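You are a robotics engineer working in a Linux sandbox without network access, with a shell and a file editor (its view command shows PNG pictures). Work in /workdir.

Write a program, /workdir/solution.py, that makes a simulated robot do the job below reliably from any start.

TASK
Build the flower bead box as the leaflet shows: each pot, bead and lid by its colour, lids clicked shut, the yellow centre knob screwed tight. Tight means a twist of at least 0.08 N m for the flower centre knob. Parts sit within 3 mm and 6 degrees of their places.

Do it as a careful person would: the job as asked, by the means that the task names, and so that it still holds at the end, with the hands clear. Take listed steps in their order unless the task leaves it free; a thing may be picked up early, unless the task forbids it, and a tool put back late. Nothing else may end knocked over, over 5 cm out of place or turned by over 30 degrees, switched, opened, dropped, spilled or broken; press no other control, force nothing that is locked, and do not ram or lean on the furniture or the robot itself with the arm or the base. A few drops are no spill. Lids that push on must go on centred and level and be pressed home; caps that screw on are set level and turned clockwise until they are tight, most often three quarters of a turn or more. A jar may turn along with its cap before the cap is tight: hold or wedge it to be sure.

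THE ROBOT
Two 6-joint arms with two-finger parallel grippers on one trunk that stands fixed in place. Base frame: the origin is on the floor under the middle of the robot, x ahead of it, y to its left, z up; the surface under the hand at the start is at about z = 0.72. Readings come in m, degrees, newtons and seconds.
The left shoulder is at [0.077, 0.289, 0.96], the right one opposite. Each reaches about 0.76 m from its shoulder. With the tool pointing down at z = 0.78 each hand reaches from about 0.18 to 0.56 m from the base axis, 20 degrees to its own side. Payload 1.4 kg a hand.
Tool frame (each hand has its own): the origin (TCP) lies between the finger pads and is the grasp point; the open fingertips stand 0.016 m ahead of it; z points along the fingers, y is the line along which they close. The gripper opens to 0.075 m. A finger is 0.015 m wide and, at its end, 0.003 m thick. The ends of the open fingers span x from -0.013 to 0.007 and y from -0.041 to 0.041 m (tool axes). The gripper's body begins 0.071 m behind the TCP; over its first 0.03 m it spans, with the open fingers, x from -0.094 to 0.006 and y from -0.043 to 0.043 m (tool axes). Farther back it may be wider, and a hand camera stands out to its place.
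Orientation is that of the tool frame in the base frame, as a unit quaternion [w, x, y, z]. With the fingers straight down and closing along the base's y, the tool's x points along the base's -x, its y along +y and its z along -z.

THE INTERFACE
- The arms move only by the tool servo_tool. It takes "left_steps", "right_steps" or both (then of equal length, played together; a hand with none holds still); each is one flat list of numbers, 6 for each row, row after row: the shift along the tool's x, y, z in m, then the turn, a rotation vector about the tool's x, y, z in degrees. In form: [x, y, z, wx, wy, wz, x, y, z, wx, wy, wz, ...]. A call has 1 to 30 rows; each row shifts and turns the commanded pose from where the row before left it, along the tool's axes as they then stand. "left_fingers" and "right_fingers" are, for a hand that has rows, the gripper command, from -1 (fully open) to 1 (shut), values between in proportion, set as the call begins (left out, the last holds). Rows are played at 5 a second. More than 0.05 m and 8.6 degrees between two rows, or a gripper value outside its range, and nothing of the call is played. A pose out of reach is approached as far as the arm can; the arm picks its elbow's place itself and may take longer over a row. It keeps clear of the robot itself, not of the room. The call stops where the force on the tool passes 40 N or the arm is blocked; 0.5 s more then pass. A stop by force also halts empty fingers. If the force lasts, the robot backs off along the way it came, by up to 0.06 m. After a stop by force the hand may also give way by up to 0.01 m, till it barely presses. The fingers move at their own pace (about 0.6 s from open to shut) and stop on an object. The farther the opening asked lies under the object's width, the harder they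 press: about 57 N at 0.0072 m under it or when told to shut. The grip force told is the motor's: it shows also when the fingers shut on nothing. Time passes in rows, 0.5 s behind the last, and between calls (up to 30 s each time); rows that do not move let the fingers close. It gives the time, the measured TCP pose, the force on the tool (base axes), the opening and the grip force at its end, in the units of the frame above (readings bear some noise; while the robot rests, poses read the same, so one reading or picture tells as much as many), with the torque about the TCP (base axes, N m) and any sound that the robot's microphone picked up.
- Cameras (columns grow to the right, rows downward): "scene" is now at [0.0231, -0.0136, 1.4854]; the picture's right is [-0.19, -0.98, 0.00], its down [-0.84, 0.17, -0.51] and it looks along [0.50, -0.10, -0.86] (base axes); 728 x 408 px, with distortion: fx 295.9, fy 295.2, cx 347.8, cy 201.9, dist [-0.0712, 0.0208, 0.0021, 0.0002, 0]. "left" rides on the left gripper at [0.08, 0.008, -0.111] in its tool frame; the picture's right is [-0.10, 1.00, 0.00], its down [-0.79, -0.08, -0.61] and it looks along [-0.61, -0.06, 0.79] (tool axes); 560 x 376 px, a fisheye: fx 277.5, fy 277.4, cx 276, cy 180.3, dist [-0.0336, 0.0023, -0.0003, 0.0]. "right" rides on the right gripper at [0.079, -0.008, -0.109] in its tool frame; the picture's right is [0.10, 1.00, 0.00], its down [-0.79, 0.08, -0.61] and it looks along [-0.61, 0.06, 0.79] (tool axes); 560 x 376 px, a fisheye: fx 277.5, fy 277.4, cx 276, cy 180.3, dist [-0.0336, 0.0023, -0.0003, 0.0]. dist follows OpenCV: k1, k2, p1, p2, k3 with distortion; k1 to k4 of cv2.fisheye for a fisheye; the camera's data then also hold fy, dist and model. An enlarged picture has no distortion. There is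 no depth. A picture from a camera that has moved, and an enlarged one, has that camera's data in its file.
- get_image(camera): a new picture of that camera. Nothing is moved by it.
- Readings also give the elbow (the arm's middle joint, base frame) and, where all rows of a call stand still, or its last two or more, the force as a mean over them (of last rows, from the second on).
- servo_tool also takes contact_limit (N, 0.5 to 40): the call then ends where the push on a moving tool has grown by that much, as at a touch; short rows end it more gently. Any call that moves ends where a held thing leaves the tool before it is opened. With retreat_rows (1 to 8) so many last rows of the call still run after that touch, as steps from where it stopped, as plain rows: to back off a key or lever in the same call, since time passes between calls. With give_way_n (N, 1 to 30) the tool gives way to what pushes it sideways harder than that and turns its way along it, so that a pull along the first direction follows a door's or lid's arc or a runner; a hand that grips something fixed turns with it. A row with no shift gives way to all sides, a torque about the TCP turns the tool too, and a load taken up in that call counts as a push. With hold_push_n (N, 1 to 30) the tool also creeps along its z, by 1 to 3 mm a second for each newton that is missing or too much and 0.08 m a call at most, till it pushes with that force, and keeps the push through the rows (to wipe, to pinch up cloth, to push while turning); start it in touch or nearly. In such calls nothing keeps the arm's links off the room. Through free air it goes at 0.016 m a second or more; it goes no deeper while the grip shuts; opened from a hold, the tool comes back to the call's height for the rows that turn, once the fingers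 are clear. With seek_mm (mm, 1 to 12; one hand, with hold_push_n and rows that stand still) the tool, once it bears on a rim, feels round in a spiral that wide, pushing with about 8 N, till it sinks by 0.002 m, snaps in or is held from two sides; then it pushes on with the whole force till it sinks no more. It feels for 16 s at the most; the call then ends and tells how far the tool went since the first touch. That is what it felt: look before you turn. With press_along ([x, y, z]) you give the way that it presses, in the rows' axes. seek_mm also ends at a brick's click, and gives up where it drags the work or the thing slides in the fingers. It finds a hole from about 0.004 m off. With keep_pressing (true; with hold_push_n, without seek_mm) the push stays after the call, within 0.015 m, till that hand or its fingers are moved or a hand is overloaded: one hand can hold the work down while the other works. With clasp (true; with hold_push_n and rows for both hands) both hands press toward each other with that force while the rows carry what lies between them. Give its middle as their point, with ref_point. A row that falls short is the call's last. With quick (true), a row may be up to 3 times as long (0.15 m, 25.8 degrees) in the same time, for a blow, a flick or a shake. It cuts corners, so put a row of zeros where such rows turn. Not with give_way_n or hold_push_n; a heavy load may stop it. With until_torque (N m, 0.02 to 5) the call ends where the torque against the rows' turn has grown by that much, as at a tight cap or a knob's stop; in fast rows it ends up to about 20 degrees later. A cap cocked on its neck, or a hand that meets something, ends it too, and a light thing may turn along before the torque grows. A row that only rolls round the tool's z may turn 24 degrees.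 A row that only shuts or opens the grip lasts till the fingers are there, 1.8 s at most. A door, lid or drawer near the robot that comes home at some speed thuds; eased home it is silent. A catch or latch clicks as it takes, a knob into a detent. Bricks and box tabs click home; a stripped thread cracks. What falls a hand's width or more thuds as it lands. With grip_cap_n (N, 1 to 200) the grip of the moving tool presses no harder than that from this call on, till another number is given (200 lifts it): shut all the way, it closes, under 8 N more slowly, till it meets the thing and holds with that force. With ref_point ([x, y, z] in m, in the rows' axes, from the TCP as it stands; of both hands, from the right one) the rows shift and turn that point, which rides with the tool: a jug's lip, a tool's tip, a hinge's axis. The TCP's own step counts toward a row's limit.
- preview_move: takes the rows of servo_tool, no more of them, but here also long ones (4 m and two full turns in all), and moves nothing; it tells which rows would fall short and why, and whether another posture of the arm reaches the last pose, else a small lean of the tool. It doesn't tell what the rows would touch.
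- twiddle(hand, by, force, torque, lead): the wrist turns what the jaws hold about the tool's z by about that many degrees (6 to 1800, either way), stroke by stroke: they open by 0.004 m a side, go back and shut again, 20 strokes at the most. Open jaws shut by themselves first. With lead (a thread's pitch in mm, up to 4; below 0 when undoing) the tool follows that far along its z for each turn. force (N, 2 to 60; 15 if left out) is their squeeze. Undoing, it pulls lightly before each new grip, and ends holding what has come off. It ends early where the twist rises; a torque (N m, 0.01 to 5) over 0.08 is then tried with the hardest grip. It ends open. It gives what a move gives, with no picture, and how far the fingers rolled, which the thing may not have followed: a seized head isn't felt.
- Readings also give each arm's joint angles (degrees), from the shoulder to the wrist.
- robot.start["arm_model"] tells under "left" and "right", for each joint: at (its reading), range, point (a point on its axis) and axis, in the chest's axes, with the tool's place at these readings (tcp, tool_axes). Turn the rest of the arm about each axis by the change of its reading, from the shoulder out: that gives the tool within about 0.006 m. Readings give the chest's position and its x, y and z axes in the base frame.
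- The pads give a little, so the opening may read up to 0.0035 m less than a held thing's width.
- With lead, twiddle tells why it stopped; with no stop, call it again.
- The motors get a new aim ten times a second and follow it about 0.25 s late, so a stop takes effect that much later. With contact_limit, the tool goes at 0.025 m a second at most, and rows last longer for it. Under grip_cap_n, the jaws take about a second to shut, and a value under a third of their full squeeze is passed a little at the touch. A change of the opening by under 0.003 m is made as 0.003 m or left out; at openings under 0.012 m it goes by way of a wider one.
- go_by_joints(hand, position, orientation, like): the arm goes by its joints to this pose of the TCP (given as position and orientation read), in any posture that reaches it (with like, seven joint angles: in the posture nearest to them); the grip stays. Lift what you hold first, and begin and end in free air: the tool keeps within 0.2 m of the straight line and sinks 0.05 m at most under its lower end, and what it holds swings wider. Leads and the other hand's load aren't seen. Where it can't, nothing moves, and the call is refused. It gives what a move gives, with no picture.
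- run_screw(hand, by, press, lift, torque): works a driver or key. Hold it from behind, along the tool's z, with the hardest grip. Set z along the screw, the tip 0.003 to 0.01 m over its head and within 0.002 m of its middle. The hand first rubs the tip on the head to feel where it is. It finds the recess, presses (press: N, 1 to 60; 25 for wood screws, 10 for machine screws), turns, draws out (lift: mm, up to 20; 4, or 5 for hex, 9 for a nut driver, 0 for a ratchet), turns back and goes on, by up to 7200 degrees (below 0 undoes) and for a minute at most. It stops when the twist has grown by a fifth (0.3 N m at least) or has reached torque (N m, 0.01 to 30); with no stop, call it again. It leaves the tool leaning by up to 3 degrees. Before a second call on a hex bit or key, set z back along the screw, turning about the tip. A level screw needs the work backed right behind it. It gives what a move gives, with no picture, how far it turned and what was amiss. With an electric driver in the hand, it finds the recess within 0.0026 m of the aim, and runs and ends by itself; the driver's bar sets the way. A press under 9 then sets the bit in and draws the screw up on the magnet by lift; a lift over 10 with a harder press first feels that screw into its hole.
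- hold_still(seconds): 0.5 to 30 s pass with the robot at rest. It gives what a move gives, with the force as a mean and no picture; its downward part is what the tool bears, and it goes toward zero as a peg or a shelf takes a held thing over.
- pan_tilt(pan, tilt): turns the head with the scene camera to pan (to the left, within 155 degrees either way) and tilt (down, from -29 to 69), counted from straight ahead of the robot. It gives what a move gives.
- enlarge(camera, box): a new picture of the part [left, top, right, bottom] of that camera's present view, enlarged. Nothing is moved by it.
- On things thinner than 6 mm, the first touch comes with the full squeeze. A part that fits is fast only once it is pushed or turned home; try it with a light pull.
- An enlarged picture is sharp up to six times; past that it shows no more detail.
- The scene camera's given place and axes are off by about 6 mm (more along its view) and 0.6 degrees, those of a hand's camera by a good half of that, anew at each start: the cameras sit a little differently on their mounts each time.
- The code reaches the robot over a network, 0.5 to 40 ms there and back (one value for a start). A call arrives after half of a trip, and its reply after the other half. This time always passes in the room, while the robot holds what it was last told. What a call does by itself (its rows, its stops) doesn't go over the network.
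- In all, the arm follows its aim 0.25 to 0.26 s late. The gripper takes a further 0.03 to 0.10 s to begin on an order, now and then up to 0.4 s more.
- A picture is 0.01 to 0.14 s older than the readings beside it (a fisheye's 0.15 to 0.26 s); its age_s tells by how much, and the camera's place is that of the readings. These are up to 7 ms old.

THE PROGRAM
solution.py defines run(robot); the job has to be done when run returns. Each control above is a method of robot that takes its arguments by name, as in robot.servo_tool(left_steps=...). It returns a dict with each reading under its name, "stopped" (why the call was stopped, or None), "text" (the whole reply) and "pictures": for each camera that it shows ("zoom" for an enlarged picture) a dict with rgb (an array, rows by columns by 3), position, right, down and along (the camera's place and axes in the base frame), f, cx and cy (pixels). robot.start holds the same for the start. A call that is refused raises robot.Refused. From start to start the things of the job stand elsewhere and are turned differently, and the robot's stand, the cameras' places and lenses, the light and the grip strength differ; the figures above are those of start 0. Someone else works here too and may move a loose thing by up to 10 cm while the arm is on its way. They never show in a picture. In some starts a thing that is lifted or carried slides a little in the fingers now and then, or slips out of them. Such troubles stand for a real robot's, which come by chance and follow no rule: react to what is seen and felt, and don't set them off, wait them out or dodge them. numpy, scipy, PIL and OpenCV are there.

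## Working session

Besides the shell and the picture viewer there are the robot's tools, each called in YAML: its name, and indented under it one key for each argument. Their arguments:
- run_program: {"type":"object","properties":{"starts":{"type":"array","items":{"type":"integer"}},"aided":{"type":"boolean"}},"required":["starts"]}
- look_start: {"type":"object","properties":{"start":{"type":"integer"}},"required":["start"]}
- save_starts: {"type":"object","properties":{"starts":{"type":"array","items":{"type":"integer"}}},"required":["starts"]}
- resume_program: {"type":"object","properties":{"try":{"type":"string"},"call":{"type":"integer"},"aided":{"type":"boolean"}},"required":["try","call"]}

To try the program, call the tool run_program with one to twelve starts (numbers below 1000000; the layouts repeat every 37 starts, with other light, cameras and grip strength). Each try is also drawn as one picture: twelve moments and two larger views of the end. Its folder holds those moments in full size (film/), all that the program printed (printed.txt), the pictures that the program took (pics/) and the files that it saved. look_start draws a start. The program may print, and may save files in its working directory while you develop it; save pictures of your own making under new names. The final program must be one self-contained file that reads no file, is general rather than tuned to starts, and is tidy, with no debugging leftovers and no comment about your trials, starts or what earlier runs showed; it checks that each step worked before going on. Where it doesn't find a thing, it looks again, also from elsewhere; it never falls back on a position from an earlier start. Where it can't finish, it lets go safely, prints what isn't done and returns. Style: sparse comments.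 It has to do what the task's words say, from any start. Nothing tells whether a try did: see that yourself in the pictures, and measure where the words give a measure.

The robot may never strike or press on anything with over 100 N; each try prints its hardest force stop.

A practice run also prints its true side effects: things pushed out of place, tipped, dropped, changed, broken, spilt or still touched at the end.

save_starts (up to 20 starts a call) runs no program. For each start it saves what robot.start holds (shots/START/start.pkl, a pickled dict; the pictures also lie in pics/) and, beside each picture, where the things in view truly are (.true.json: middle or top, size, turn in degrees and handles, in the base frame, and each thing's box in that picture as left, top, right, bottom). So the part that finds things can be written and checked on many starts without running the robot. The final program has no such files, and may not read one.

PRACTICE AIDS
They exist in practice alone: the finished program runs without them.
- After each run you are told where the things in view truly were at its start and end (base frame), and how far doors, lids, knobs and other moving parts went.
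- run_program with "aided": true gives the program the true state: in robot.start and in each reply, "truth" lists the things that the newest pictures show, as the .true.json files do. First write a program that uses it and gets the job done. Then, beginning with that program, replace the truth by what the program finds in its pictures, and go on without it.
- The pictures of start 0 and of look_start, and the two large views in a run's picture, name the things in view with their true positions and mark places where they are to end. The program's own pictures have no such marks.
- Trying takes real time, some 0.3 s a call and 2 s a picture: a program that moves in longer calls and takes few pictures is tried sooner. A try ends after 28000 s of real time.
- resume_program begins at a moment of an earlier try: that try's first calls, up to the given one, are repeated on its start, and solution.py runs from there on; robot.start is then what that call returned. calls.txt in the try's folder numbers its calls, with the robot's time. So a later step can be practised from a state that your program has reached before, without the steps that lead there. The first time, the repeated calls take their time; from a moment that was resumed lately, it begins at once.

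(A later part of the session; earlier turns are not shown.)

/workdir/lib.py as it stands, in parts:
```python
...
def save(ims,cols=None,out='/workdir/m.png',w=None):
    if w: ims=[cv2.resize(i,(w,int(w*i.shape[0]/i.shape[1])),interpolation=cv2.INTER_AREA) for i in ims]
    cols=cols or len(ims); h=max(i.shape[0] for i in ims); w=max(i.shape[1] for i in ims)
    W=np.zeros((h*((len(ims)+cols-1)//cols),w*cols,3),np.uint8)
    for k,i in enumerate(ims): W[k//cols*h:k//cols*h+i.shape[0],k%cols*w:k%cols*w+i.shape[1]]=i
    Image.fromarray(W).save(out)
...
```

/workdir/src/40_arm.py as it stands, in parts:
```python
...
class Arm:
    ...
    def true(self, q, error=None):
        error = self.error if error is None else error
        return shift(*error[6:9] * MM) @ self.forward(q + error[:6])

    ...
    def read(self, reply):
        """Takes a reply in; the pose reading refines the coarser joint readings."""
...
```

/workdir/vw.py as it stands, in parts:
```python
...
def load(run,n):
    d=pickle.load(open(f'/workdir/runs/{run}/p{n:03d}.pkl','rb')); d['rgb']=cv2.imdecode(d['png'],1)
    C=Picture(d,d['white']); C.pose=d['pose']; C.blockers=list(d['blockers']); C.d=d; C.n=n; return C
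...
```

run_program:
  starts: [38,39,46,50,51,52,53,54,55,56,42,45]
  aided: true

```text
start 38: the program ran to its end; ended at 1376 s after 956 calls; force stops 0; side effects: none; picture: runs/025_start38/film.png
truly, at the start (base frame, m): flower box foot middle [0.476, -0.03, 0.751], turned -90.0 degrees; round bead middle [0.411, 0.165, 0.734], turned -31.0 degrees; petal pot middle [0.4, 0.253, 0.738], turned -120.0 degrees; petal pot middle [0.485, 0.296, 0.738], turned -50.0 degrees; round bead middle [0.395, -0.195, 0.734], turned -90.0 degrees; round bead middle [0.299, -0.174, 0.728], turned 2.0 degrees; petal pot middle [0.489, 0.212, 0.738], turned -105.0 degrees; petal pot middle [0.489, 0.123, 0.738], turned -70.0 degrees; round bead middle [0.296, 0.132, 0.728], turned -16.0 degrees; petal pot middle [0.411, 0.386, 0.738], turned -122.0 degrees; round bead middle [0.233, 0.157, 0.728], turned 60.0 degrees; petal lid middle [0.399, -0.257, 0.738], turned -75.0 degrees; petal lid middle [0.475, -0.349, 0.738], turned 104.0 degrees; petal lid middle [0.489, -0.184, 0.738], turned -100.0 degrees; petal lid middle [0.49, -0.273, 0.738], turned -65.0 degrees; petal lid middle [0.377, -0.358, 0.738], turned -91.0 degrees
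truly, at the end (base frame, m): flower box foot middle [0.417, -0.008, 0.751], turned -90.0 degrees; round bead middle [0.469, -0.008, 0.749], turned 120.0 degrees; petal pot middle [0.427, -0.058, 0.749], turned -162.0 degrees; petal pot middle [0.427, 0.042, 0.749], turned -18.0 degrees; round bead middle [0.429, -0.063, 0.749], turned -167.0 degrees; round bead middle [0.364, -0.042, 0.749], turned -142.0 degrees; petal pot middle [0.464, -0.008, 0.749], turned -90.0 degrees; petal pot middle [0.368, 0.024, 0.749], turned 54.0 degrees; round bead middle [0.363, 0.028, 0.749], turned 126.0 degrees; petal pot middle [0.368, -0.039, 0.749], turned 127.0 degrees; round bead middle [0.429, 0.048, 0.749], turned -135.0 degrees; petal lid middle [0.464, -0.008, 0.767], turned -90.0 degrees; petal lid middle [0.427, -0.058, 0.767], turned -162.0 degrees; petal lid middle [0.368, -0.039, 0.767], turned 127.0 degrees; petal lid middle [0.368, 0.024, 0.767], turned 54.0 degrees; petal lid middle [0.427, 0.042, 0.767], turned -18.0 degrees
Trouble with the teal bead: the teal bead is not where it was
The box is built.

start 39: the program ran to its end; ended at 1409 s after 995 calls; force stops 0; side effects: none; picture: runs/025_start39/film.png
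truly, at the start (base frame, m): flower box foot middle [0.526, 0.07, 0.751], turned -90.0 degrees; round bead middle [0.424, 0.218, 0.734], turned 5.0 degrees; petal pot middle [0.45, 0.353, 0.738], turned -120.0 degrees; petal pot middle [0.535, 0.396, 0.738], turned -50.0 degrees; round bead middle [0.358, -0.111, 0.728], turned -20.0 degrees; round bead middle [0.435, -0.045, 0.734], turned -90.0 degrees; petal pot middle [0.539, 0.312, 0.738], turned -105.0 degrees; petal pot middle [0.539, 0.223, 0.738], turned -70.0 degrees; round bead middle [0.435, 0.185, 0.734], turned -90.0 degrees; petal pot middle [0.44, 0.448, 0.738], turned 11.0 degrees; round bead middle [0.478, 0.269, 0.734], turned 99.0 degrees; petal lid middle [0.435, -0.122, 0.738], turned -68.0 degrees; petal lid middle [0.535, -0.262, 0.738], turned -125.0 degrees; petal lid middle [0.523, -0.081, 0.738], turned -58.0 degrees; petal lid middle [0.54, -0.173, 0.738], turned -65.0 degrees; petal lid middle [0.449, -0.238, 0.738], turned -110.0 degrees
truly, at the end (base frame, m): flower box foot middle [0.309, 0.002, 0.745], turned -90.0 degrees; petal pot middle [0.32, -0.048, 0.743], turned -162.0 degrees; petal pot middle [0.32, 0.052, 0.743], turned -19.0 degrees; round bead middle [0.321, -0.054, 0.743], turned -93.0 degrees; petal pot middle [0.356, 0.002, 0.743], turned -89.0 degrees; petal pot middle [0.26, 0.033, 0.743], turned 54.0 degrees; round bead middle [0.255, 0.036, 0.743], turned 98.0 degrees; petal pot middle [0.26, -0.029, 0.743], turned 126.0 degrees; petal lid middle [0.356, 0.002, 0.761], turned -90.0 degrees; petal lid middle [0.32, -0.048, 0.761], turned -162.0 degrees; petal lid middle [0.26, -0.029, 0.761], turned 127.0 degrees; petal lid middle [0.26, 0.033, 0.761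], turned 54.0 degrees; petal lid middle [0.32, 0.052, 0.761], turned -19.0 degrees; flower centre knob middle [0.303, 0.002, 0.769], turned 47.0 degrees
The box is built.

start 46: the program ran to its end; ended at 716 s after 552 calls; force stops 0; side effects: none; picture: runs/025_start46/film.png
truly, at the start (base frame, m): flower box foot middle [0.476, -0.13, 0.751], turned -90.0 degrees; round bead middle [0.321, 0.044, 0.728], turned 120.0 degrees; petal pot middle [0.4, 0.153, 0.738], turned -120.0 degrees; petal pot middle [0.485, 0.196, 0.738], turned -50.0 degrees; round bead middle [0.333, -0.286, 0.728], turned -79.0 degrees; round bead middle [0.36, -0.22, 0.734], turned -132.0 degrees; petal pot middle [0.489, 0.112, 0.738], turned -105.0 degrees; petal pot middle [0.457, 0.015, 0.738], turned 46.0 degrees; round bead middle [0.385, -0.015, 0.734], turned -90.0 degrees; petal pot middle [0.408, 0.273, 0.738], turned 11.0 degrees; round bead middle [0.181, -0.022, 0.728], turned 90.0 degrees; petal lid middle [0.399, -0.357, 0.738], turned -75.0 degrees; petal lid middle [0.494, -0.477, 0.738], turned -73.0 degrees; petal lid middle [0.489, -0.284, 0.738], turned -100.0 degrees; petal lid middle [0.49, -0.373, 0.738], turned -65.0 degrees; petal lid middle [0.399, -0.438, 0.738], turned -110.0 degrees
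truly, at the end (base frame, m): flower box foot middle [0.431, -0.028, 0.751], turned -89.0 degrees; round bead middle [0.484, -0.027, 0.749], turned 135.0 degrees; petal pot middle [0.442, -0.078, 0.749], turned -161.0 degrees; petal pot middle [0.441, 0.023, 0.749], turned -17.0 degrees; round bead middle [0.333, -0.286, 0.728], turned -79.0 degrees; round bead middle [0.36, -0.22, 0.734], turned -132.0 degrees; petal pot middle [0.478, -0.027, 0.749], turned -89.0 degrees; petal pot middle [0.382, 0.002, 0.749], turned 55.0 degrees; round bead middle [0.261, 0.003, 0.728], turned -108.0 degrees; petal pot middle [0.383, -0.06, 0.749], turned 127.0 degrees; round bead middle [0.181, -0.022, 0.728], turned 90.0 degrees; petal lid middle [0.399, -0.357, 0.738], turned -75.0 degrees; petal lid middle [0.494, -0.477, 0.738], turned -73.0 degrees; petal lid middle [0.489, -0.284, 0.738], turned -100.0 degrees; petal lid middle [0.49, -0.373, 0.738], turned -65.0 degrees; petal lid middle [0.399, -0.438, 0.738], turned -110.0 degrees
Trouble with finding the parts: the foot has moved
Trouble with the purple bead: no way to bring the purple bead
Trouble with the purple bead: no way to bring the purple bead
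Trouble with the purple bead: no way to bring the purple bead
Trouble with the purple bead: no way to bring the purple bead
Trouble with the purple bead: no way to bring the purple bead
Trouble with the purple bead: no way to bring the purple bead
Trouble with the purple bead: no way to bring the purple bead
Trouble with the purple bead: no way to bring the purple bead
Stopped: no way to bring the purple bead. Not done: [('the purple bead', functools.partial(<bound method Job.fit of <<run_path>.Job object at 0x7f2ea7a91e80>>, <<run_path>.Part object at 0x7f2ea7a8e650>))].

start 50: the program ran to its end; ended at 1456 s after 1002 calls; force stops 0; side effects: none; picture: runs/025_start50/film.png
truly, at the start (base frame, m): flower box foot middle [0.576, -0.08, 0.751], turned -90.0 degrees; round bead middle [0.352, 0.095, 0.728], turned -142.0 degrees; petal pot middle [0.5, 0.203, 0.738], turned -120.0 degrees; petal pot middle [0.585, 0.246, 0.738], turned -50.0 degrees; round bead middle [0.479, -0.242, 0.734], turned 20.0 degrees; round bead middle [0.485, -0.195, 0.734], turned -90.0 degrees; petal pot middle [0.589, 0.162, 0.738], turned -105.0 degrees; petal pot middle [0.589, 0.073, 0.738], turned -70.0 degrees; round bead middle [0.403, 0.072, 0.728], turned -80.0 degrees; petal pot middle [0.499, 0.289, 0.738], turned -80.0 degrees; round bead middle [0.313, 0.092, 0.728], turned 9.0 degrees; petal lid middle [0.499, -0.307, 0.738], turned -75.0 degrees; petal lid middle [0.585, -0.402, 0.738], turned -94.0 degrees; petal lid middle [0.574, -0.219, 0.738], turned 5.0 degrees; petal lid middle [0.59, -0.323, 0.738], turned -65.0 degrees; petal lid middle [0.499, -0.388, 0.738], turned -110.0 degrees
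truly, at the end (base frame, m): flower box foot middle [0.336, -0.032, 0.745], turned -91.0 degrees; round bead middle [0.389, -0.034, 0.743], turned 35.0 degrees; petal pot middle [0.346, -0.082, 0.743], turned -162.0 degrees; petal pot middle [0.347, 0.018, 0.743], turned -19.0 degrees; round bead middle [0.347, -0.088, 0.743], turned -52.0 degrees; round bead middle [0.283, -0.066, 0.743], turned 117.0 degrees; petal pot middle [0.383, -0.033, 0.743], turned -91.0 degrees; petal pot middle [0.288, 0.0, 0.743], turned 53.0 degrees; round bead middle [0.284, 0.003, 0.743], turned 79.0 degrees; petal pot middle [0.287, -0.062, 0.743], turned 125.0 degrees; round bead middle [0.35, 0.023, 0.743], turned 78.0 degrees; petal lid middle [0.383, -0.033, 0.761], turned -92.0 degrees; petal lid middle [0.346, -0.082, 0.761], turned -162.0 degrees; petal lid middle [0.287, -0.062, 0.761], turned 124.0 degrees; petal lid middle [0.288, 0.0, 0.761], turned 54.0 degrees; petal lid middle [0.347, 0.018, 0.761], turned -19.0 degrees
The box is built.

start 51: the program ran to its end; ended at 1440 s after 1003 calls; force stops 0; side effects: none; picture: runs/025_start51/film.png
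truly, at the start (base frame, m): flower box foot middle [0.526, -0.03, 0.751], turned -90.0 degrees; round bead middle [0.319, 0.154, 0.728], turned 111.0 degrees; petal pot middle [0.44, 0.253, 0.738], turned -117.0 degrees; petal pot middle [0.535, 0.296, 0.738], turned -50.0 degrees; round bead middle [0.477, -0.19, 0.734], turned -79.0 degrees; round bead middle [0.372, -0.118, 0.728], turned -168.0 degrees; petal pot middle [0.546, 0.219, 0.738], turned 97.0 degrees; petal pot middle [0.533, 0.1, 0.738], turned -96.0 degrees; round bead middle [0.435, 0.085, 0.734], turned -90.0 degrees; petal pot middle [0.494, 0.389, 0.738], turned 12.0 degrees; round bead middle [0.34, 0.101, 0.728], turned 66.0 degrees; petal lid middle [0.449, -0.257, 0.738], turned -75.0 degrees; petal lid middle [0.535, -0.362, 0.738], turned -125.0 degrees; petal lid middle [0.539, -0.184, 0.738], turned -100.0 degrees; petal lid middle [0.54, -0.273, 0.738], turned -65.0 degrees; petal lid middle [0.449, -0.338, 0.738], turned -110.0 degrees
truly, at the end (base frame, m): flower box foot middle [0.314, -0.006, 0.745], turned -92.0 degrees; round bead middle [0.366, -0.007, 0.743], turned 111.0 degrees; petal pot middle [0.323, -0.056, 0.743], turned -163.0 degrees; petal pot middle [0.325, 0.044, 0.743], turned -20.0 degrees; round bead middle [0.325, -0.063, 0.743], turned -151.0 degrees; round bead middle [0.259, -0.039, 0.743], turned 45.0 degrees; petal pot middle [0.361, -0.007, 0.743], turned -91.0 degrees; petal pot middle [0.266, 0.027, 0.743], turned 52.0 degrees; round bead middle [0.261, 0.031, 0.743], turned 111.0 degrees; petal pot middle [0.264, -0.035, 0.743], turned 124.0 degrees; round bead middle [0.328, 0.05, 0.743], turned 136.0 degrees; petal lid middle [0.361,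 -0.007, 0.761], turned -91.0 degrees; petal lid middle [0.323, -0.056, 0.761], turned -163.0 degrees; petal lid middle [0.264, -0.035, 0.761], turned 125.0 degrees; petal lid middle [0.266, 0.027, 0.761], turned 52.0 degrees; petal lid middle [0.325, 0.044, 0.761], turned -20.0 degrees
Trouble with the foot: the purple bead is not where it was
The box is built.

start 52: the program ran to its end; ended at 1510 s after 1053 calls; force stops 0; side effects: none; picture: runs/025_start52/film.png
truly, at the start (base frame, m): flower box foot middle [0.526, 0.02, 0.751], turned -90.0 degrees; round bead middle [0.344, 0.227, 0.728], turned -69.0 degrees; petal pot middle [0.44, 0.288, 0.738], turned -169.0 degrees; petal pot middle [0.528, 0.348, 0.738], turned 112.0 degrees; round bead middle [0.433, -0.106, 0.734], turned 167.0 degrees; round bead middle [0.36, -0.066, 0.729], turned 107.0 degrees; petal pot middle [0.528, 0.261, 0.738], turned 42.0 degrees; petal pot middle [0.539, 0.173, 0.738], turned -70.0 degrees; round bead middle [0.394, 0.118, 0.729], turned 148.0 degrees; petal pot middle [0.511, 0.436, 0.738], turned 136.0 degrees; round bead middle [0.364, 0.287, 0.728], turned -30.0 degrees; petal lid middle [0.449, -0.207, 0.738], turned -75.0 degrees; petal lid middle [0.535, -0.312, 0.738], turned -125.0 degrees; petal lid middle [0.539, -0.134, 0.738], turned -100.0 degrees; petal lid middle [0.54, -0.223, 0.738], turned -65.0 degrees; petal lid middle [0.449, -0.288, 0.738], turned -110.0 degrees
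truly, at the end (base frame, m): flower box foot middle [0.31, 0.004, 0.745], turned -161.0 degrees; petal pot middle [0.266, -0.023, 0.743], turned 127.0 degrees; petal pot middle [0.361, 0.01, 0.743], turned -89.0 degrees; round bead middle [0.259, 0.043, 0.743], turned -12.0 degrees; petal pot middle [0.326, -0.041, 0.743], turned -161.0 degrees; petal pot middle [0.324, 0.06, 0.743], turned -17.0 degrees; round bead middle [0.326, 0.065, 0.743], turned 51.0 degrees; petal pot middle [0.264, 0.039, 0.743], turned 55.0 degrees; round bead middle [0.367, 0.01, 0.743], turned -39.0 degrees; petal lid middle [0.326, -0.041, 0.761], turned -160.0 degrees; petal lid middle [0.266, -0.023, 0.761], turned 128.0 degrees; petal lid middle [0.264, 0.039, 0.761], turned 55.0 degrees; petal lid middle [0.324, 0.06, 0.761], turned -18.0 degrees; petal lid middle [0.361, 0.01, 0.761], turned -90.0 degrees; flower centre knob middle [0.308, 0.009, 0.769], turned -173.0 degrees
The box is built.

start 53: the program ran to its end; ended at 1634 s after 1156 calls; force stops 0; side effects: none; picture: runs/025_start53/film.png
truly, at the start (base frame, m): flower box foot middle [0.357, 0.077, 0.751], turned 84.0 degrees; round bead middle [0.363, 0.261, 0.734], turned -102.0 degrees; petal pot middle [0.4, 0.353, 0.738], turned -120.0 degrees; petal pot middle [0.49, 0.385, 0.738], turned 75.0 degrees; round bead middle [0.295, -0.153, 0.728], turned 82.0 degrees; round bead middle [0.302, -0.07, 0.728], turned 70.0 degrees; petal pot middle [0.489, 0.312, 0.738], turned -105.0 degrees; petal pot middle [0.489, 0.223, 0.738], turned -70.0 degrees; round bead middle [0.36, 0.202, 0.734], turned -75.0 degrees; petal pot middle [0.4, 0.48, 0.738], turned 59.0 degrees;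 round bead middle [0.313, 0.283, 0.728], turned 15.0 degrees; petal lid middle [0.399, -0.157, 0.738], turned -75.0 degrees; petal lid middle [0.485, -0.262, 0.738], turned -125.0 degrees; petal lid middle [0.489, -0.084, 0.738], turned -100.0 degrees; petal lid middle [0.49, -0.173, 0.738], turned -65.0 degrees; petal lid middle [0.399, -0.238, 0.738], turned -110.0 degrees
truly, at the end (base frame, m): flower box foot middle [0.418, 0.009, 0.751], turned 127.0 degrees; petal pot middle [0.38, 0.043, 0.749], turned 54.0 degrees; petal pot middle [0.439, -0.038, 0.749], turned -161.0 degrees; round bead middle [0.375, 0.045, 0.749], turned -87.0 degrees; round bead middle [0.44, 0.067, 0.749], turned -81.0 degrees; petal pot middle [0.38, -0.02, 0.749], turned 127.0 degrees; petal pot middle [0.476, 0.012, 0.749], turned -90.0 degrees; round bead middle [0.481, 0.012, 0.749], turned -62.0 degrees; petal pot middle [0.438, 0.062, 0.749], turned -17.0 degrees; round bead middle [0.441, -0.044, 0.749], turned 49.0 degrees; petal lid middle [0.38, -0.02, 0.767], turned 127.0 degrees; petal lid middle [0.38, 0.043, 0.767], turned 54.0 degrees; petal lid middle [0.438, 0.062, 0.767], turned -17.0 degrees; petal lid middle [0.476, 0.012, 0.767], turned -89.0 degrees; petal lid middle [0.439, -0.038, 0.767], turned -161.0 degrees; flower centre knob middle [0.423, 0.012, 0.775], turned -35.0 degrees
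The box is built.

start 54: the program ran to its end; ended at 1536 s after 1082 calls; force stops 0; side effects: none; picture: runs/025_start54/film.png
truly, at the start (base frame, m): flower box foot middle [0.476, -0.08, 0.751], turned -90.0 degrees; round bead middle [0.418, 0.074, 0.734], turned -34.0 degrees; petal pot middle [0.386, 0.224, 0.738], turned 157.0 degrees; petal pot middle [0.476, 0.307, 0.738], turned 7.0 degrees; round bead middle [0.297, -0.274, 0.728], turned 109.0 degrees; round bead middle [0.397, -0.229, 0.734], turned -56.0 degrees; petal pot middle [0.489, 0.162, 0.738], turned -105.0 degrees; petal pot middle [0.489, 0.073, 0.738], turned -70.0 degrees; round bead middle [0.361, 0.002, 0.734], turned 77.0 degrees; petal pot middle [0.39, 0.327, 0.738], turned 60.0 degrees; round bead middle [0.406, 0.153, 0.734], turned 104.0 degrees; petal lid middle [0.399, -0.307, 0.738], turned -75.0 degrees; petal lid middle [0.485, -0.412, 0.738], turned -125.0 degrees; petal lid middle [0.483, -0.224, 0.738], turned 151.0 degrees; petal lid middle [0.49, -0.323, 0.738], turned -65.0 degrees; petal lid middle [0.399, -0.388, 0.738], turned -110.0 degrees
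truly, at the end (base frame, m): flower box foot middle [0.427, -0.001, 0.751], turned -90.0 degrees; round bead middle [0.48, -0.002, 0.749], turned -107.0 degrees; petal pot middle [0.438, -0.051, 0.749], turned -162.0 degrees; petal pot middle [0.438, 0.049, 0.749], turned -18.0 degrees; round bead middle [0.439, -0.057, 0.749], turned 36.0 degrees; round bead middle [0.374, -0.035, 0.749], turned -108.0 degrees; petal pot middle [0.474, -0.001, 0.749], turned -90.0 degrees; petal pot middle [0.378, 0.031, 0.749], turned 54.0 degrees; petal pot middle [0.379, -0.031, 0.749], turned 126.0 degrees; round bead middle [0.44, 0.055, 0.749], turned 169.0 degrees; petal lid middle [0.474, -0.001, 0.767], turned -90.0 degrees; petal lid middle [0.438, -0.051, 0.767], turned -161.0 degrees; petal lid middle [0.379, -0.031, 0.767], turned 126.0 degrees; petal lid middle [0.378, 0.031, 0.767], turned 53.0 degrees; petal lid middle [0.438, 0.049, 0.767], turned -19.0 degrees; flower centre knob middle [0.422, -0.001, 0.775], turned 106.0 degrees
The box is built.

start 55: the program ran to its end; ended at 614 s after 471 calls; force stops 0; side effects: none; picture: runs/025_start55/film.png
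truly, at the start (base frame, m): flower box foot middle [0.476, 0.02, 0.751], turned -90.0 degrees; round bead middle [0.295, 0.14, 0.728], turned 12.0 degrees; petal pot middle [0.387, 0.311, 0.738], turned -17.0 degrees; petal pot middle [0.485, 0.346, 0.738], turned -50.0 degrees; round bead middle [0.297, -0.163, 0.728], turned -167.0 degrees; round bead middle [0.385, -0.095, 0.734], turned -90.0 degrees; petal pot middle [0.489, 0.262, 0.738], turned -105.0 degrees; petal pot middle [0.46, 0.172, 0.738], turned -117.0 degrees; round bead middle [0.356, 0.055, 0.734], turned 97.0 degrees; petal pot middle [0.399, 0.389, 0.738], turned -80.0 degrees; round bead middle [0.189, 0.145, 0.728], turned 48.0 degrees; petal lid middle [0.395, -0.156, 0.738], turned 178.0 degrees; petal lid middle [0.485, -0.312, 0.738], turned -125.0 degrees; petal lid middle [0.489, -0.134, 0.738], turned -100.0 degrees; petal lid middle [0.49, -0.223, 0.738], turned -65.0 degrees; petal lid middle [0.399, -0.288, 0.738], turned -110.0 degrees
truly, at the end (base frame, m): flower box foot middle [0.433, 0.031, 0.751], turned -88.0 degrees; round bead middle [0.486, 0.034, 0.749], turned 119.0 degrees; petal pot middle [0.446, -0.018, 0.749], turned -160.0 degrees; petal pot middle [0.442, 0.082, 0.749], turned -16.0 degrees; round bead middle [0.297, -0.163, 0.728], turned -167.0 degrees; round bead middle [0.385, -0.095, 0.734], turned -90.0 degrees; petal pot middle [0.481, 0.033, 0.749], turned -89.0 degrees; petal pot middle [0.383, 0.06, 0.749], turned 56.0 degrees; round bead middle [0.275, 0.015, 0.728], turned 128.0 degrees; petal pot middle [0.385, -0.002, 0.749], turned 128.0 degrees; round bead middle [0.189, 0.145, 0.728], turned 48.0 degrees; petal lid middle [0.395,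 -0.156, 0.738], turned 178.0 degrees; petal lid middle [0.485, -0.312, 0.738], turned -125.0 degrees; petal lid middle [0.489, -0.134, 0.738], turned -100.0 degrees; petal lid middle [0.49, -0.223, 0.738], turned -65.0 degrees; petal lid middle [0.399, -0.288, 0.738], turned -110.0 degrees
Trouble with the purple bead: no way to bring the purple bead
Trouble with the purple bead: no way to bring the purple bead
Trouble with the purple bead: no way to bring the purple bead
Trouble with the purple bead: no way to bring the purple bead
Trouble with the purple bead: no way to bring the purple bead
Trouble with the purple bead: no way to bring the purple bead
Trouble with the purple bead: no way to bring the purple bead
Trouble with the purple bead: no way to bring the purple bead
Stopped: no way to bring the purple bead. Not done: [('the purple bead', functools.partial(<bound method Job.fit of <<run_path>.Job object at 0x7f286f2b1e80>>, <<run_path>.Part object at 0x7f286f2ae650>))].

start 56: the program ran to its end; ended at 1451 s after 1004 calls; force stops 0; side effects: none; picture: runs/025_start56/film.png
truly, at the start (base frame, m): flower box foot middle [0.476, -0.13, 0.751], turned -90.0 degrees; round bead middle [0.302, 0.014, 0.728], turned -171.0 degrees; petal pot middle [0.4, 0.153, 0.738], turned -120.0 degrees; petal pot middle [0.485, 0.196, 0.738], turned -50.0 degrees; round bead middle [0.395, -0.295, 0.734], turned -90.0 degrees; round bead middle [0.359, -0.246, 0.734], turned -149.0 degrees; petal pot middle [0.489, 0.112, 0.738], turned -105.0 degrees; petal pot middle [0.489, 0.023, 0.738], turned -70.0 degrees; round bead middle [0.356, -0.073, 0.734], turned 50.0 degrees; petal pot middle [0.406, 0.273, 0.738], turned -94.0 degrees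; round bead middle [0.263, -0.001, 0.728], turned -80.0 degrees; petal lid middle [0.399, -0.357, 0.738], turned -75.0 degrees; petal lid middle [0.485, -0.462, 0.738], turned -125.0 degrees; petal lid middle [0.452, -0.284, 0.738], turned 76.0 degrees; petal lid middle [0.49, -0.373, 0.738], turned -65.0 degrees; petal lid middle [0.399, -0.438, 0.738], turned -110.0 degrees
truly, at the end (base frame, m): flower box foot middle [0.428, -0.018, 0.751], turned -89.0 degrees; round bead middle [0.48, -0.018, 0.749], turned -157.0 degrees; petal pot middle [0.439, -0.068, 0.749], turned -162.0 degrees; petal pot middle [0.437, 0.032, 0.749], turned -17.0 degrees; round bead middle [0.44, -0.074, 0.749], turned -160.0 degrees; round bead middle [0.374, -0.053, 0.749], turned 60.0 degrees; petal pot middle [0.474, -0.018, 0.749], turned -89.0 degrees; petal pot middle [0.378, 0.012, 0.749], turned 54.0 degrees; round bead middle [0.374, 0.016, 0.749], turned -77.0 degrees; petal pot middle [0.379, -0.05, 0.749], turned 127.0 degrees; round bead middle [0.439, 0.037, 0.749], turned 22.0 degrees; petal lid middle [0.474, -0.018, 0.767], turned -89.0 degrees; petal lid middle [0.438, -0.068, 0.767], turned -161.0 degrees; petal lid middle [0.379, -0.05, 0.767], turned 127.0 degrees; petal lid middle [0.378, 0.012, 0.767], turned 55.0 degrees; petal lid middle [0.437, 0.032, 0.767], turned -18.0 degrees
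The box is built.

start 42: the program ran to its end; ended at 1619 s after 1135 calls; force stops 0; side effects: none; picture: runs/025_start42/film.png
truly, at the start (base frame, m): flower box foot middle [0.476, 0.02, 0.751], turned -90.0 degrees; round bead middle [0.274, 0.189, 0.728], turned 96.0 degrees; petal pot middle [0.383, 0.297, 0.738], turned -37.0 degrees; petal pot middle [0.485, 0.346, 0.738], turned -50.0 degrees; round bead middle [0.368, -0.135, 0.734], turned -2.0 degrees; round bead middle [0.308, -0.122, 0.728], turned -86.0 degrees; petal pot middle [0.489, 0.262, 0.738], turned -105.0 degrees; petal pot middle [0.489, 0.173, 0.738], turned -70.0 degrees; round bead middle [0.36, 0.13, 0.734], turned -9.0 degrees; petal pot middle [0.395, 0.441, 0.738], turned -122.0 degrees; round bead middle [0.341, 0.228, 0.728], turned -11.0 degrees; petal lid middle [0.399, -0.207, 0.738], turned -75.0 degrees; petal lid middle [0.485, -0.312, 0.738], turned -125.0 degrees; petal lid middle [0.489, -0.134, 0.738], turned -100.0 degrees; petal lid middle [0.49, -0.223, 0.738], turned -65.0 degrees; petal lid middle [0.402, -0.296, 0.738], turned -179.0 degrees
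truly, at the end (base frame, m): flower box foot middle [0.429, -0.003, 0.751], turned -90.0 degrees; round bead middle [0.482, -0.003, 0.749], turned 96.0 degrees; petal pot middle [0.44, -0.054, 0.749], turned -162.0 degrees; petal pot middle [0.44, 0.047, 0.749], turned -18.0 degrees; round bead middle [0.443, -0.059, 0.749], turned -80.0 degrees; round bead middle [0.377, -0.038, 0.749], turned 132.0 degrees; petal pot middle [0.476, -0.003, 0.749], turned -90.0 degrees; petal pot middle [0.381, 0.028, 0.749], turned 53.0 degrees; round bead middle [0.376, 0.032, 0.749], turned 161.0 degrees; petal pot middle [0.381, -0.034, 0.749], turned 127.0 degrees; petal lid middle [0.476, -0.003, 0.767], turned -90.0 degrees; petal lid middle [0.44, -0.054, 0.767], turned -161.0 degrees; petal lid middle [0.381, -0.034, 0.767], turned 127.0 degrees; petal lid middle [0.381, 0.028, 0.767], turned 53.0 degrees; petal lid middle [0.44, 0.047, 0.767], turned -17.0 degrees; flower centre knob middle [0.424, -0.003, 0.775], turned 104.0 degrees
Trouble with the orange pot: the orange pot does not line up
Trouble with the teal bead: the teal bead is not where it was
The box is built.

start 45: the program ran to its end; ended at 1512 s after 1037 calls; force stops 2, the hardest at 40 N; side effects: none; picture: runs/025_start45/film.png
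truly, at the start (base frame, m): flower box foot middle [0.526, -0.08, 0.751], turned -90.0 degrees; round bead middle [0.3, 0.113, 0.728], turned 143.0 degrees; petal pot middle [0.445, 0.203, 0.738], turned -7.0 degrees; petal pot middle [0.535, 0.246, 0.738], turned -50.0 degrees; round bead middle [0.423, -0.239, 0.734], turned 132.0 degrees; round bead middle [0.435, -0.195, 0.734], turned -90.0 degrees; petal pot middle [0.539, 0.162, 0.738], turned -105.0 degrees; petal pot middle [0.51, 0.069, 0.738], turned -95.0 degrees; round bead middle [0.416, -0.023, 0.734], turned -91.0 degrees; petal pot middle [0.492, 0.333, 0.738], turned 3.0 degrees; round bead middle [0.393, 0.192, 0.728], turned -81.0 degrees; petal lid middle [0.449, -0.307, 0.738], turned -75.0 degrees; petal lid middle [0.535, -0.412, 0.738], turned -125.0 degrees; petal lid middle [0.539, -0.234, 0.738], turned -100.0 degrees; petal lid middle [0.54, -0.323, 0.738], turned -65.0 degrees; petal lid middle [0.449, -0.388, 0.738], turned -110.0 degrees
truly, at the end (base frame, m): flower box foot middle [0.312, -0.004, 0.745], turned -19.0 degrees; round bead middle [0.329, 0.046, 0.743], turned -108.0 degrees; petal pot middle [0.363, -0.01, 0.743], turned -91.0 degrees; petal pot middle [0.267, 0.023, 0.743], turned 53.0 degrees; round bead middle [0.369, -0.01, 0.743], turned 128.0 degrees; round bead middle [0.327, -0.066, 0.743], turned -163.0 degrees; petal pot middle [0.327, 0.041, 0.743], turned -19.0 degrees; petal pot middle [0.267, -0.039, 0.743], turned 125.0 degrees; petal pot middle [0.326, -0.06, 0.743], turned -163.0 degrees; round bead middle [0.262, 0.026, 0.743], turned -148.0 degrees; petal lid middle [0.327, 0.041, 0.761], turned -19.0 degrees; petal lid middle [0.363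, -0.01, 0.761], turned -90.0 degrees; petal lid middle [0.326, -0.06, 0.761], turned -162.0 degrees; petal lid middle [0.267, -0.039, 0.761], turned 125.0 degrees; petal lid middle [0.267, 0.023, 0.761], turned 53.0 degrees; flower centre knob middle [0.31, -0.009, 0.769], turned -16.0 degrees
Trouble with the blue bead: stopped in row 3 (right hand): the force on the tool passed its limit at 40 N (the readings are from after the stop); the commanded pose is now the measured one
Trouble with the blue bead: stopped in row 3 (right hand): the force on the tool passed its limit at 40 N (the readings are from after the stop); the commanded pose is now the measured one
The box is built.
```

```bash
cd /workdir; for s in 46 55; do grep -E "route|STEP|TROUBLE|down" runs/025_start$s/log.txt | cut -c1-130 | head -32; echo; done; grep -n TROUBLE runs/025_start45/log.txt | cut -c1-60;  grep -n TROUBLE runs/025_start42/log.txt | cut -c1-60
```

```text
0 STEP finding the parts real 0 cpu 1
42 TROUBLE the foot has moved
42 STEP finding the parts real 91 cpu 11
42 STEP finding the parts real 105 cpu 13
127 STEP the foot real 256 cpu 34
127 route blue pot 0.857 left grip 180.0 12.0 [0.28  0.135 0.72 ] 60.0 True
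163   down 2.13
168 route blue bead 0.157 left grip 45.0 0.0 [0.265  0.     0.7282] 0.0 True
204   down -0.946
208 route pink foot 0.097 right grip 120.0 0.0 [ 0.4315 -0.03    0.726 ] 0.0 True
248   down 1.394
317 STEP the red pot real 545 cpu 56
317 route red pot 5.331 left grip 0.0 24.0 [ 0.4896 -0.0295  0.737 ] 1.089 True
402 STEP the purple pot real 697 cpu 60
402 route purple pot 2.37 left grip -10.5 0.0 [0.4489 0.0255 0.7373] 72.939 True
444 STEP the blue pot real 768 cpu 62
444 route blue pot 2.056 left grip 180.0 0.0 [0.382  0.0038 0.7364] 144.506 True
501 STEP the teal pot real 864 cpu 63
501 route teal pot 2.298 left grip 0.0 0.0 [ 0.382  -0.065   0.7372] -143.464 True
555 STEP the orange pot real 959 cpu 65
555 route orange pot 5.376 left grip 0.0 24.0 [ 0.4507 -0.0855  0.7379] -71.27 True
609 STEP the red bead real 1052 cpu 67
609 route red bead 2.999 right grip 120.0 0.0 [ 0.4904 -0.031   0.7491] 15.615 True
663 STEP the purple bead real 1143 cpu 70
663 TROUBLE no way to bring the purple bead
663 STEP the purple bead real 1144 cpu 71
678 STEP the purple bead real 1167 cpu 73
678 TROUBLE no way to bring the purple bead
678 STEP the purple bead real 1168 cpu 75
678 STEP the purple bead real 1179 cpu 77
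678 TROUBLE no way to bring the purple bead
678 STEP the purple bead real 1181 cpu 78

0 STEP finding the parts real 0 cpu 1
84 STEP the foot real 159 cpu 20
84 route blue bead 0.157 left grip 225.0 0.0 [0.265  0.015  0.7282] 30.0 True
124   down 1.732
128 route pink foot 1.476 left grip 75.0 -14.0 [0.4152 0.02   0.726 ] 0.0 True
163   down -0.255
230 STEP the red pot real 394 cpu 39
230 route red pot 4.771 left grip 0.0 24.0 [0.4767 0.0282 0.737 ] 2.875 True
285 STEP the purple pot real 492 cpu 41
285 route purple pot 2.081 left grip 0.0 0.0 [0.4352 0.0828 0.7374] 73.706 True
337 STEP the blue pot real 573 cpu 43
337 route blue pot 6.179 left grip 0.0 0.0 [0.4   0.195 0.726] 75.0 False
372   down -2.353
376 route blue pot 1.891 left grip 180.0 0.0 [0.3668 0.0591 0.7362] 145.689 True
422 STEP the teal pot real 709 cpu 45
422 route teal pot 2.235 left grip 0.0 0.0 [ 0.3689 -0.0102  0.7379] -142.415 True
470 STEP the orange pot real 797 cpu 47
470 route orange pot 4.765 left grip 0.0 24.0 [ 0.4382 -0.0309  0.7394] -70.383 True
520 STEP the red bead real 880 cpu 49
520 route red bead 3.678 left grip 330.0 -14.0 [0.477  0.0259 0.75  ] 107.149 True
569 STEP the purple bead real 958 cpu 52
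569 TROUBLE no way to bring the purple bead
569 STEP the purple bead real 959 cpu 53
581 STEP the purple bead real 978 cpu 54
581 TROUBLE no way to bring the purple bead
581 STEP the purple bead real 979 cpu 55
581 STEP the purple bead real 990 cpu 57
581 TROUBLE no way to bring the purple bead
581 STEP the purple bead real 991 cpu 58
581 STEP the purple bead real 1002 cpu 60
581 TROUBLE no way to bring the purple bead
581 STEP the purple bead real 1003 cpu 61

801:586 TROUBLE stopped in row 3 (right hand): the force on 
833:616 TROUBLE stopped in row 3 (right hand): the force on 
768:534 TROUBLE the orange pot does not line up
1131:795 TROUBLE the teal bead is not where it was
```

```bash
cd /workdir && ls runs/025_start46/film | head -20; python3 -c "
from PIL import Image
im=Image.open('runs/025_start46/film.png'); print(im.size)
w,h=im.size; im.crop((0,int(h*0.55),w,h)).save('m.png')"; grep -rn "PLATE\|plate" drv*.py t*.py geo*.py 2>/dev/null | head
```

```text
00_0s.png
01_22s.png
02_63s.png
03_90s.png
04_118s.png
05_155s.png
06_226s.png
07_291s.png
08_362s.png
09_452s.png
10_624s.png
11_716s.png
(1280, 1000)
t10.py:13:    P=apply(tool((x,y,z),yaw,lean),hand_points(OPEN)); c=np.maximum(P[:,0]-PLATE[0],P[:,2]-PLATE[1]); i=c.argmin()
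```

View /workdir/m.png

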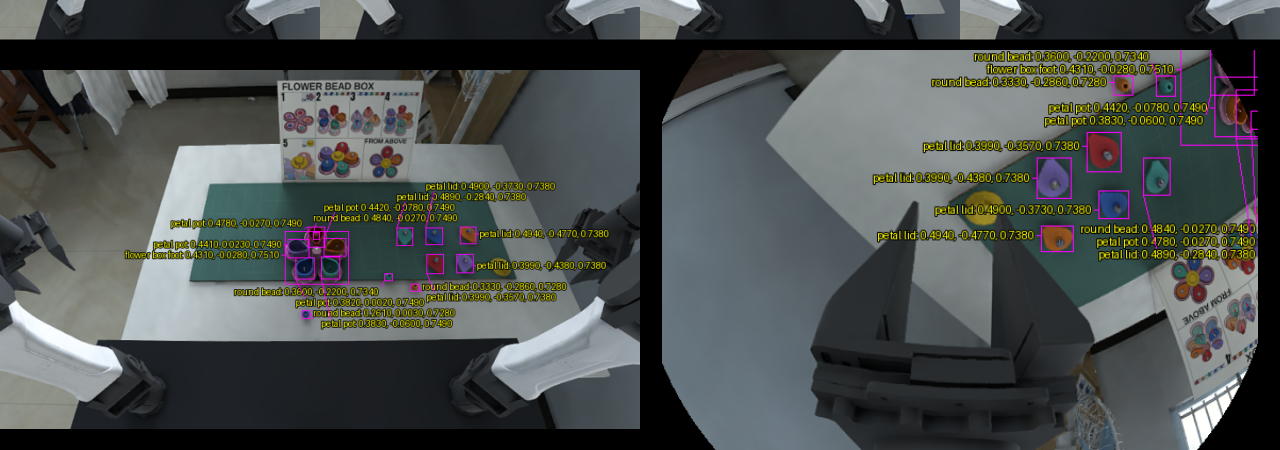

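```bash
cd /workdir && cat t10.py; cat drv2.py | head -40; grep -n "see purple bead\|STEP" runs/025_start46/log.txt | head -5; ls runs/025_start46/pics | head -30
```

```text
from lib import *
import re
out=pickle.load(open('runs/022_start6/probe.pkl','rb'))
D=[]
for y,z,lean,yaw,xs,q,r in out:
    m=re.search(r"\(row (\d+): ([^;]*); short by ([\d.]+) m",r['text'])
    if not m: D.append((y,z,lean,yaw,None,'ok')); continue
    k=int(m.group(1))-3
    D.append((y,z,lean,yaw,xs[k]+float(m.group(3)) if k>=0 else None,m.group(2)))
import collections; print(collections.Counter(d[5] for d in D))
for y,z,lean,yaw,x,why in D:
    if x is None or 'body' not in why: continue
    P=apply(tool((x,y,z),yaw,lean),hand_points(OPEN)); c=np.maximum(P[:,0]-PLATE[0],P[:,2]-PLATE[1]); i=c.argmin()
    print(y,z,lean,yaw,'x %.3f'%x,'clear %.0f'%(c[i]*1e3),(hand_points(OPEN)[i]*1e3).round(),(P[i]*1e3).round())
def run(robot):
    robot=Counted(robot); job=restore(robot,'/workdir/runs/019_start1/ck_stroke8.pkl'); self=job
    try:
        part=job.table.knob; arm=job.arms[1]; K=job.foot.pose@shift(z=0.044); G=GRIPS['knob']; grip=G.poses[(G.yaw==0)&(G.lean==0)][0]
        def see(K):
            pic=arm.look(origin(K),0.075); pic.blockers+=[b@inv(K) for b in part.shape.bodies]
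            T,q=pic.locate(self.table.assembly(),self.foot.pose,0.010,0.015,range(-36,7,3)); show('foot',pic,T,q); self.foot.pose=T; pic.blockers=pic.blockers[:3]
            K,q=pic.locate(part.shape,placed(T,origin(T@shift(z=(inv(T)@K)[2,3]))),0.003,0.02,range(0,36,6)); show('knob',pic,K,q); log('KNOB',origin(inv(T)@K)*1e3,yaw_of(inv(T)@K)%36,'foot',origin(T),yaw_of(T)); return K
        def arc(centre,a,b): return arm.joints(shift(*centre)@turn('z',np.linspace(a,b,int(abs(a-b)/3)+2))@grip)
        ahead=np.degrees(np.arctan2(*(origin(K)-arm.base)[1::-1])); done=False
        for stroke in range(14):
            arm.play([arm.q],0.05); now=yaw_of(arm.pose@inv(grip)); now=ahead+wrap(now-ahead)
            arm.follow(np.vstack([arm.q,arc(origin(K)+[0,0,0.003],now,ahead+90)]),0.045); K=see(K); f0=yaw_of(self.foot.pose); z=(inv(self.foot.pose)@K)[2,3]
            a=ahead+90; a=a+(yaw_of(K)-a+18)%36-18; goal=shift(*origin(K))@turn('z',a)@grip
            arm.move(raised(goal,0.001)); log('off',(origin(arm.pose@inv(grip))-origin(K))*1e3); arm.settle(goal,within=2.0*MM,tilt=2,tries=3); arm.shut(20)
            n=1 if z>0.0412 else 9
            if n>1: checkpoint(job,'fine%d'%stroke)
            for k in range(n):
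                arm.follow(arc(origin(K),a-180/n*k,a-180/n*(k+1)),0.045,push=3.0); log('  turn',arm.q[5].round(1),TAU[-1][2].round(1),TAU[-1][4],(origin(arm.pose@inv(grip))-origin(K))*1e3,arm.gap*1e3)
                if TAU[-1][4][5]>0.15: done=True; break
            if done: K=see(K); checkpoint(job,'tight'); break
    except Exception: print(traceback.format_exc()[-700:])
1:0 STEP finding the parts real 0 cpu 1
82:42 STEP finding the parts real 91 cpu 11
116:42 STEP finding the parts real 105 cpu 13
255:127 STEP the foot real 256 cpu 34
482:317 STEP the red pot real 545 cpu 56
000_left.json
000_left.png
000_right.json
000_right.png
000_scene.json
000_scene.png
007_scene.json
007_scene.png
008_zoom.json
008_zoom.png
009_zoom.json
009_zoom.png
010_zoom.json
010_zoom.png
011_zoom.json
011_zoom.png
012_zoom.json
012_zoom.png
013_zoom.json
013_zoom.png
017_left.json
017_left.png
018_zoom.json
018_zoom.png
021_zoom.json
021_zoom.png
025_zoom.json
025_zoom.png
029_zoom.json
029_zoom.png
```

```bash
cd /workdir && python3 t10.py | head -50; python3 - <<'E'
from lib import *
import json
fs=[f for f in sorted(glob.glob('runs/025_start46/pics/*.png')) if 'left' in f or 'right' in f][:5]+[f for f in sorted(glob.glob('runs/025_start55/pics/*.png')) if 'left' in f or 'right' in f][2:3]
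print(fs); save([np.array(Image.open(f).convert('RGB')) for f in fs[2:]],2)
d=pickle.load(open('shots/1/start.pkl','rb')); print(np.array(d['arm_model']['right']['range']).tolist())
E
python3 - <<'E'
import glob,json
import numpy as np
for f in sorted(glob.glob('/workdir/shots/*/pics/*scene.true.json'))[:1]: print(f,open(f).read()[:300])
print(sorted(int(f.split('/')[-1]) for f in glob.glob('/workdir/shots/*')))
E
```

```text
Counter({"the arm would meet the robot's body": 92, 'ok': 23, 'joint 6 at its end (1 is at the shoulder)': 1})
0 0.75 0 -165 x 0.272 clear -1 [-96. -68. -71.] [162.  41. 821.]
0 0.75 0 -150 x 0.277 clear -3 [-96. -68. -71.] [160.  11. 821.]
0 0.75 0 -135 x 0.273 clear -6 [-96. -68. -71.] [157. -20. 821.]
0 0.75 0 -120 x 0.265 clear -5 [-96. -68. -71.] [158. -49. 821.]
0 0.75 0 -105 x 0.249 clear -5 [-96. -68. -71.] [158. -75. 821.]
0 0.75 0 -90 x 0.228 clear -8 [-70. -73. -61.] [155. -70. 811.]
0 0.75 0 -75 x 0.227 clear -3 [  6. -68. -71.] [160. -12. 821.]
0 0.75 0 -60 x 0.222 clear -7 [100. -18. -98.] [156.  78. 848.]
0 0.75 0 -45 x 0.227 clear -19 [100. -18. -98.] [144.  58. 848.]
0 0.75 0 -30 x 0.242 clear -17 [100. -18. -98.] [146.  34. 848.]
0 0.75 0 -15 x 0.252 clear -12 [100. -18. -98.] [151.   8. 848.]
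0 0.75 0 0 x 0.252 clear -11 [100. -18. -98.] [152. -18. 848.]
0 0.75 0 15 x 0.252 clear -12 [100.  18. -98.] [151.  -8. 848.]
0 0.75 0 30 x 0.249 clear -10 [100.  18. -98.] [153. -34. 848.]
0 0.75 0 45 x 0.237 clear -9 [100.  18. -98.] [154. -58. 848.]
0 0.75 0 60 x 0.224 clear -5 [100.  18. -98.] [158. -78. 848.]
0 0.75 24 -150 x 0.250 clear 2 [-96. -68. -71.] [165.  29. 854.]
0 0.75 24 -135 x 0.252 clear -1 [-96. -68. -71.] [162.   6. 854.]
0 0.75 24 -120 x 0.249 clear -2 [-96. -68. -71.] [161. -17. 854.]
0 0.75 24 -105 x 0.241 clear -3 [-96. -68. -71.] [160. -39. 854.]
0 0.75 24 -90 x 0.228 clear -8 [-70. -73. -61.] [155. -39. 834.]
0 0.75 24 -75 x 0.233 clear -8 [   6.  -68. -100.] [155.  27. 839.]
0 0.75 24 -60 x 0.235 clear -18 [ 100.  -18. -140.] [145. 119. 837.]
0 0.75 24 -45 x 0.264 clear -17 [ 100.  -18. -140.] [146.  92. 837.]
0 0.75 24 -30 x 0.288 clear -12 [ 100.  -18. -140.] [151.  59. 837.]
0 0.75 24 -15 x 0.302 clear -9 [ 100.  -18. -140.] [154.  21. 837.]
0 0.75 24 0 x 0.307 clear -4 [ 100.  -18. -140.] [159. -18. 837.]
0 0.75 24 15 x 0.306 clear -5 [ 100.   18. -140.] [158. -21. 837.]
0 0.75 24 30 x 0.296 clear -4 [ 100.   18. -140.] [159. -59. 837.]
0 0.75 24 45 x 0.278 clear -3 [ 100.   18. -140.] [160. -92. 837.]
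0 0.75 -14 -165 x 0.284 clear -10 [ -96.  -68. -100.] [153.  35. 824.]
0 0.75 -14 -150 x 0.288 clear -11 [ -96.  -68. -100.] [152.   0. 824.]
0 0.75 -14 -135 x 0.283 clear -11 [ -96.  -68. -100.] [152. -35. 824.]
0 0.75 -14 -120 x 0.271 clear -10 [ -96.  -68. -100.] [153. -68. 824.]
0 0.75 -14 -105 x 0.252 clear -7 [ -96.  -68. -100.] [156. -96. 824.]
0 0.75 -14 -90 x 0.228 clear -8 [-70. -73. -61.] [155. -82. 792.]
0 0.75 -14 -75 x 0.223 clear -3 [  6. -68. -71.] [160. -29. 820.]
0 0.75 -14 -60 x 0.216 clear -0 [  6. -68. -71.] [163. -44. 820.]
0 0.75 -14 60 x 0.214 clear -2 [  6.  68. -71.] [161.  44. 820.]
0 0.79 0 -165 x 0.272 clear -1 [-96. -68. -71.] [162.  41. 861.]
0 0.79 0 -150 x 0.276 clear -4 [-96. -68. -71.] [159.  11. 861.]
0 0.79 0 -135 x 0.273 clear -6 [-96. -68. -71.] [157. -20. 861.]
0 0.79 0 -120 x 0.265 clear -5 [-96. -68. -71.] [158. -49. 861.]
0 0.79 0 -105 x 0.249 clear -5 [-96. -68. -71.] [158. -75. 861.]
0 0.79 0 -90 x 0.228 clear -8 [-70. -73. -61.] [155. -70. 851.]
0 0.79 0 -75 x 0.227 clear -3 [  6. -68. -71.] [160. -12. 861.]
0 0.79 0 -60 x 0.222 clear -3 [  6. -68. -71.] [160. -29. 861.]
0 0.79 0 -45 x 0.212 clear -3 [  6. -68. -71.] [160. -44. 861.]
0 0.79 0 45 x 0.210 clear -5 [  6.  68. -71.] [158.  44. 861.]
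['runs/025_start46/pics/000_left.png', 'runs/025_start46/pics/000_right.png', 'runs/025_start46/pics/017_left.png', 'runs/025_start46/pics/060_left.png', 'runs/025_start46/pics/089_right.png', 'runs/025_start55/pics/017_left.png']
[[-148.0, 173.0], [-88.0, 118.0], [0.0, 0.0], [2.0, 175.0], [-88.0, 88.0], [2.0, 178.0], [-118.0, 118.0]]
/workdir/shots/0/pics/000_scene.true.json {"time_s": 0.0, "things": [{"name": "flower box foot", "centre": [0.526, -0.08, 0.751], "size": [0.178, 0.173, 0.05], "yaw": -90.0, "tilt": 0, "foot_top_z": [0.726, 0.776], "box": [309, 163, 367, 213]}, {"name": "round bead", "centre": [0.475, 0.065, 0.734], "size": [0.019, 0.019, 0.016], "yaw": -15
[0, 1, 2, 3, 4, 5, 6, 7, 8, 9, 10, 11, 12, 13, 14, 15, 16, 17, 18, 19]
```

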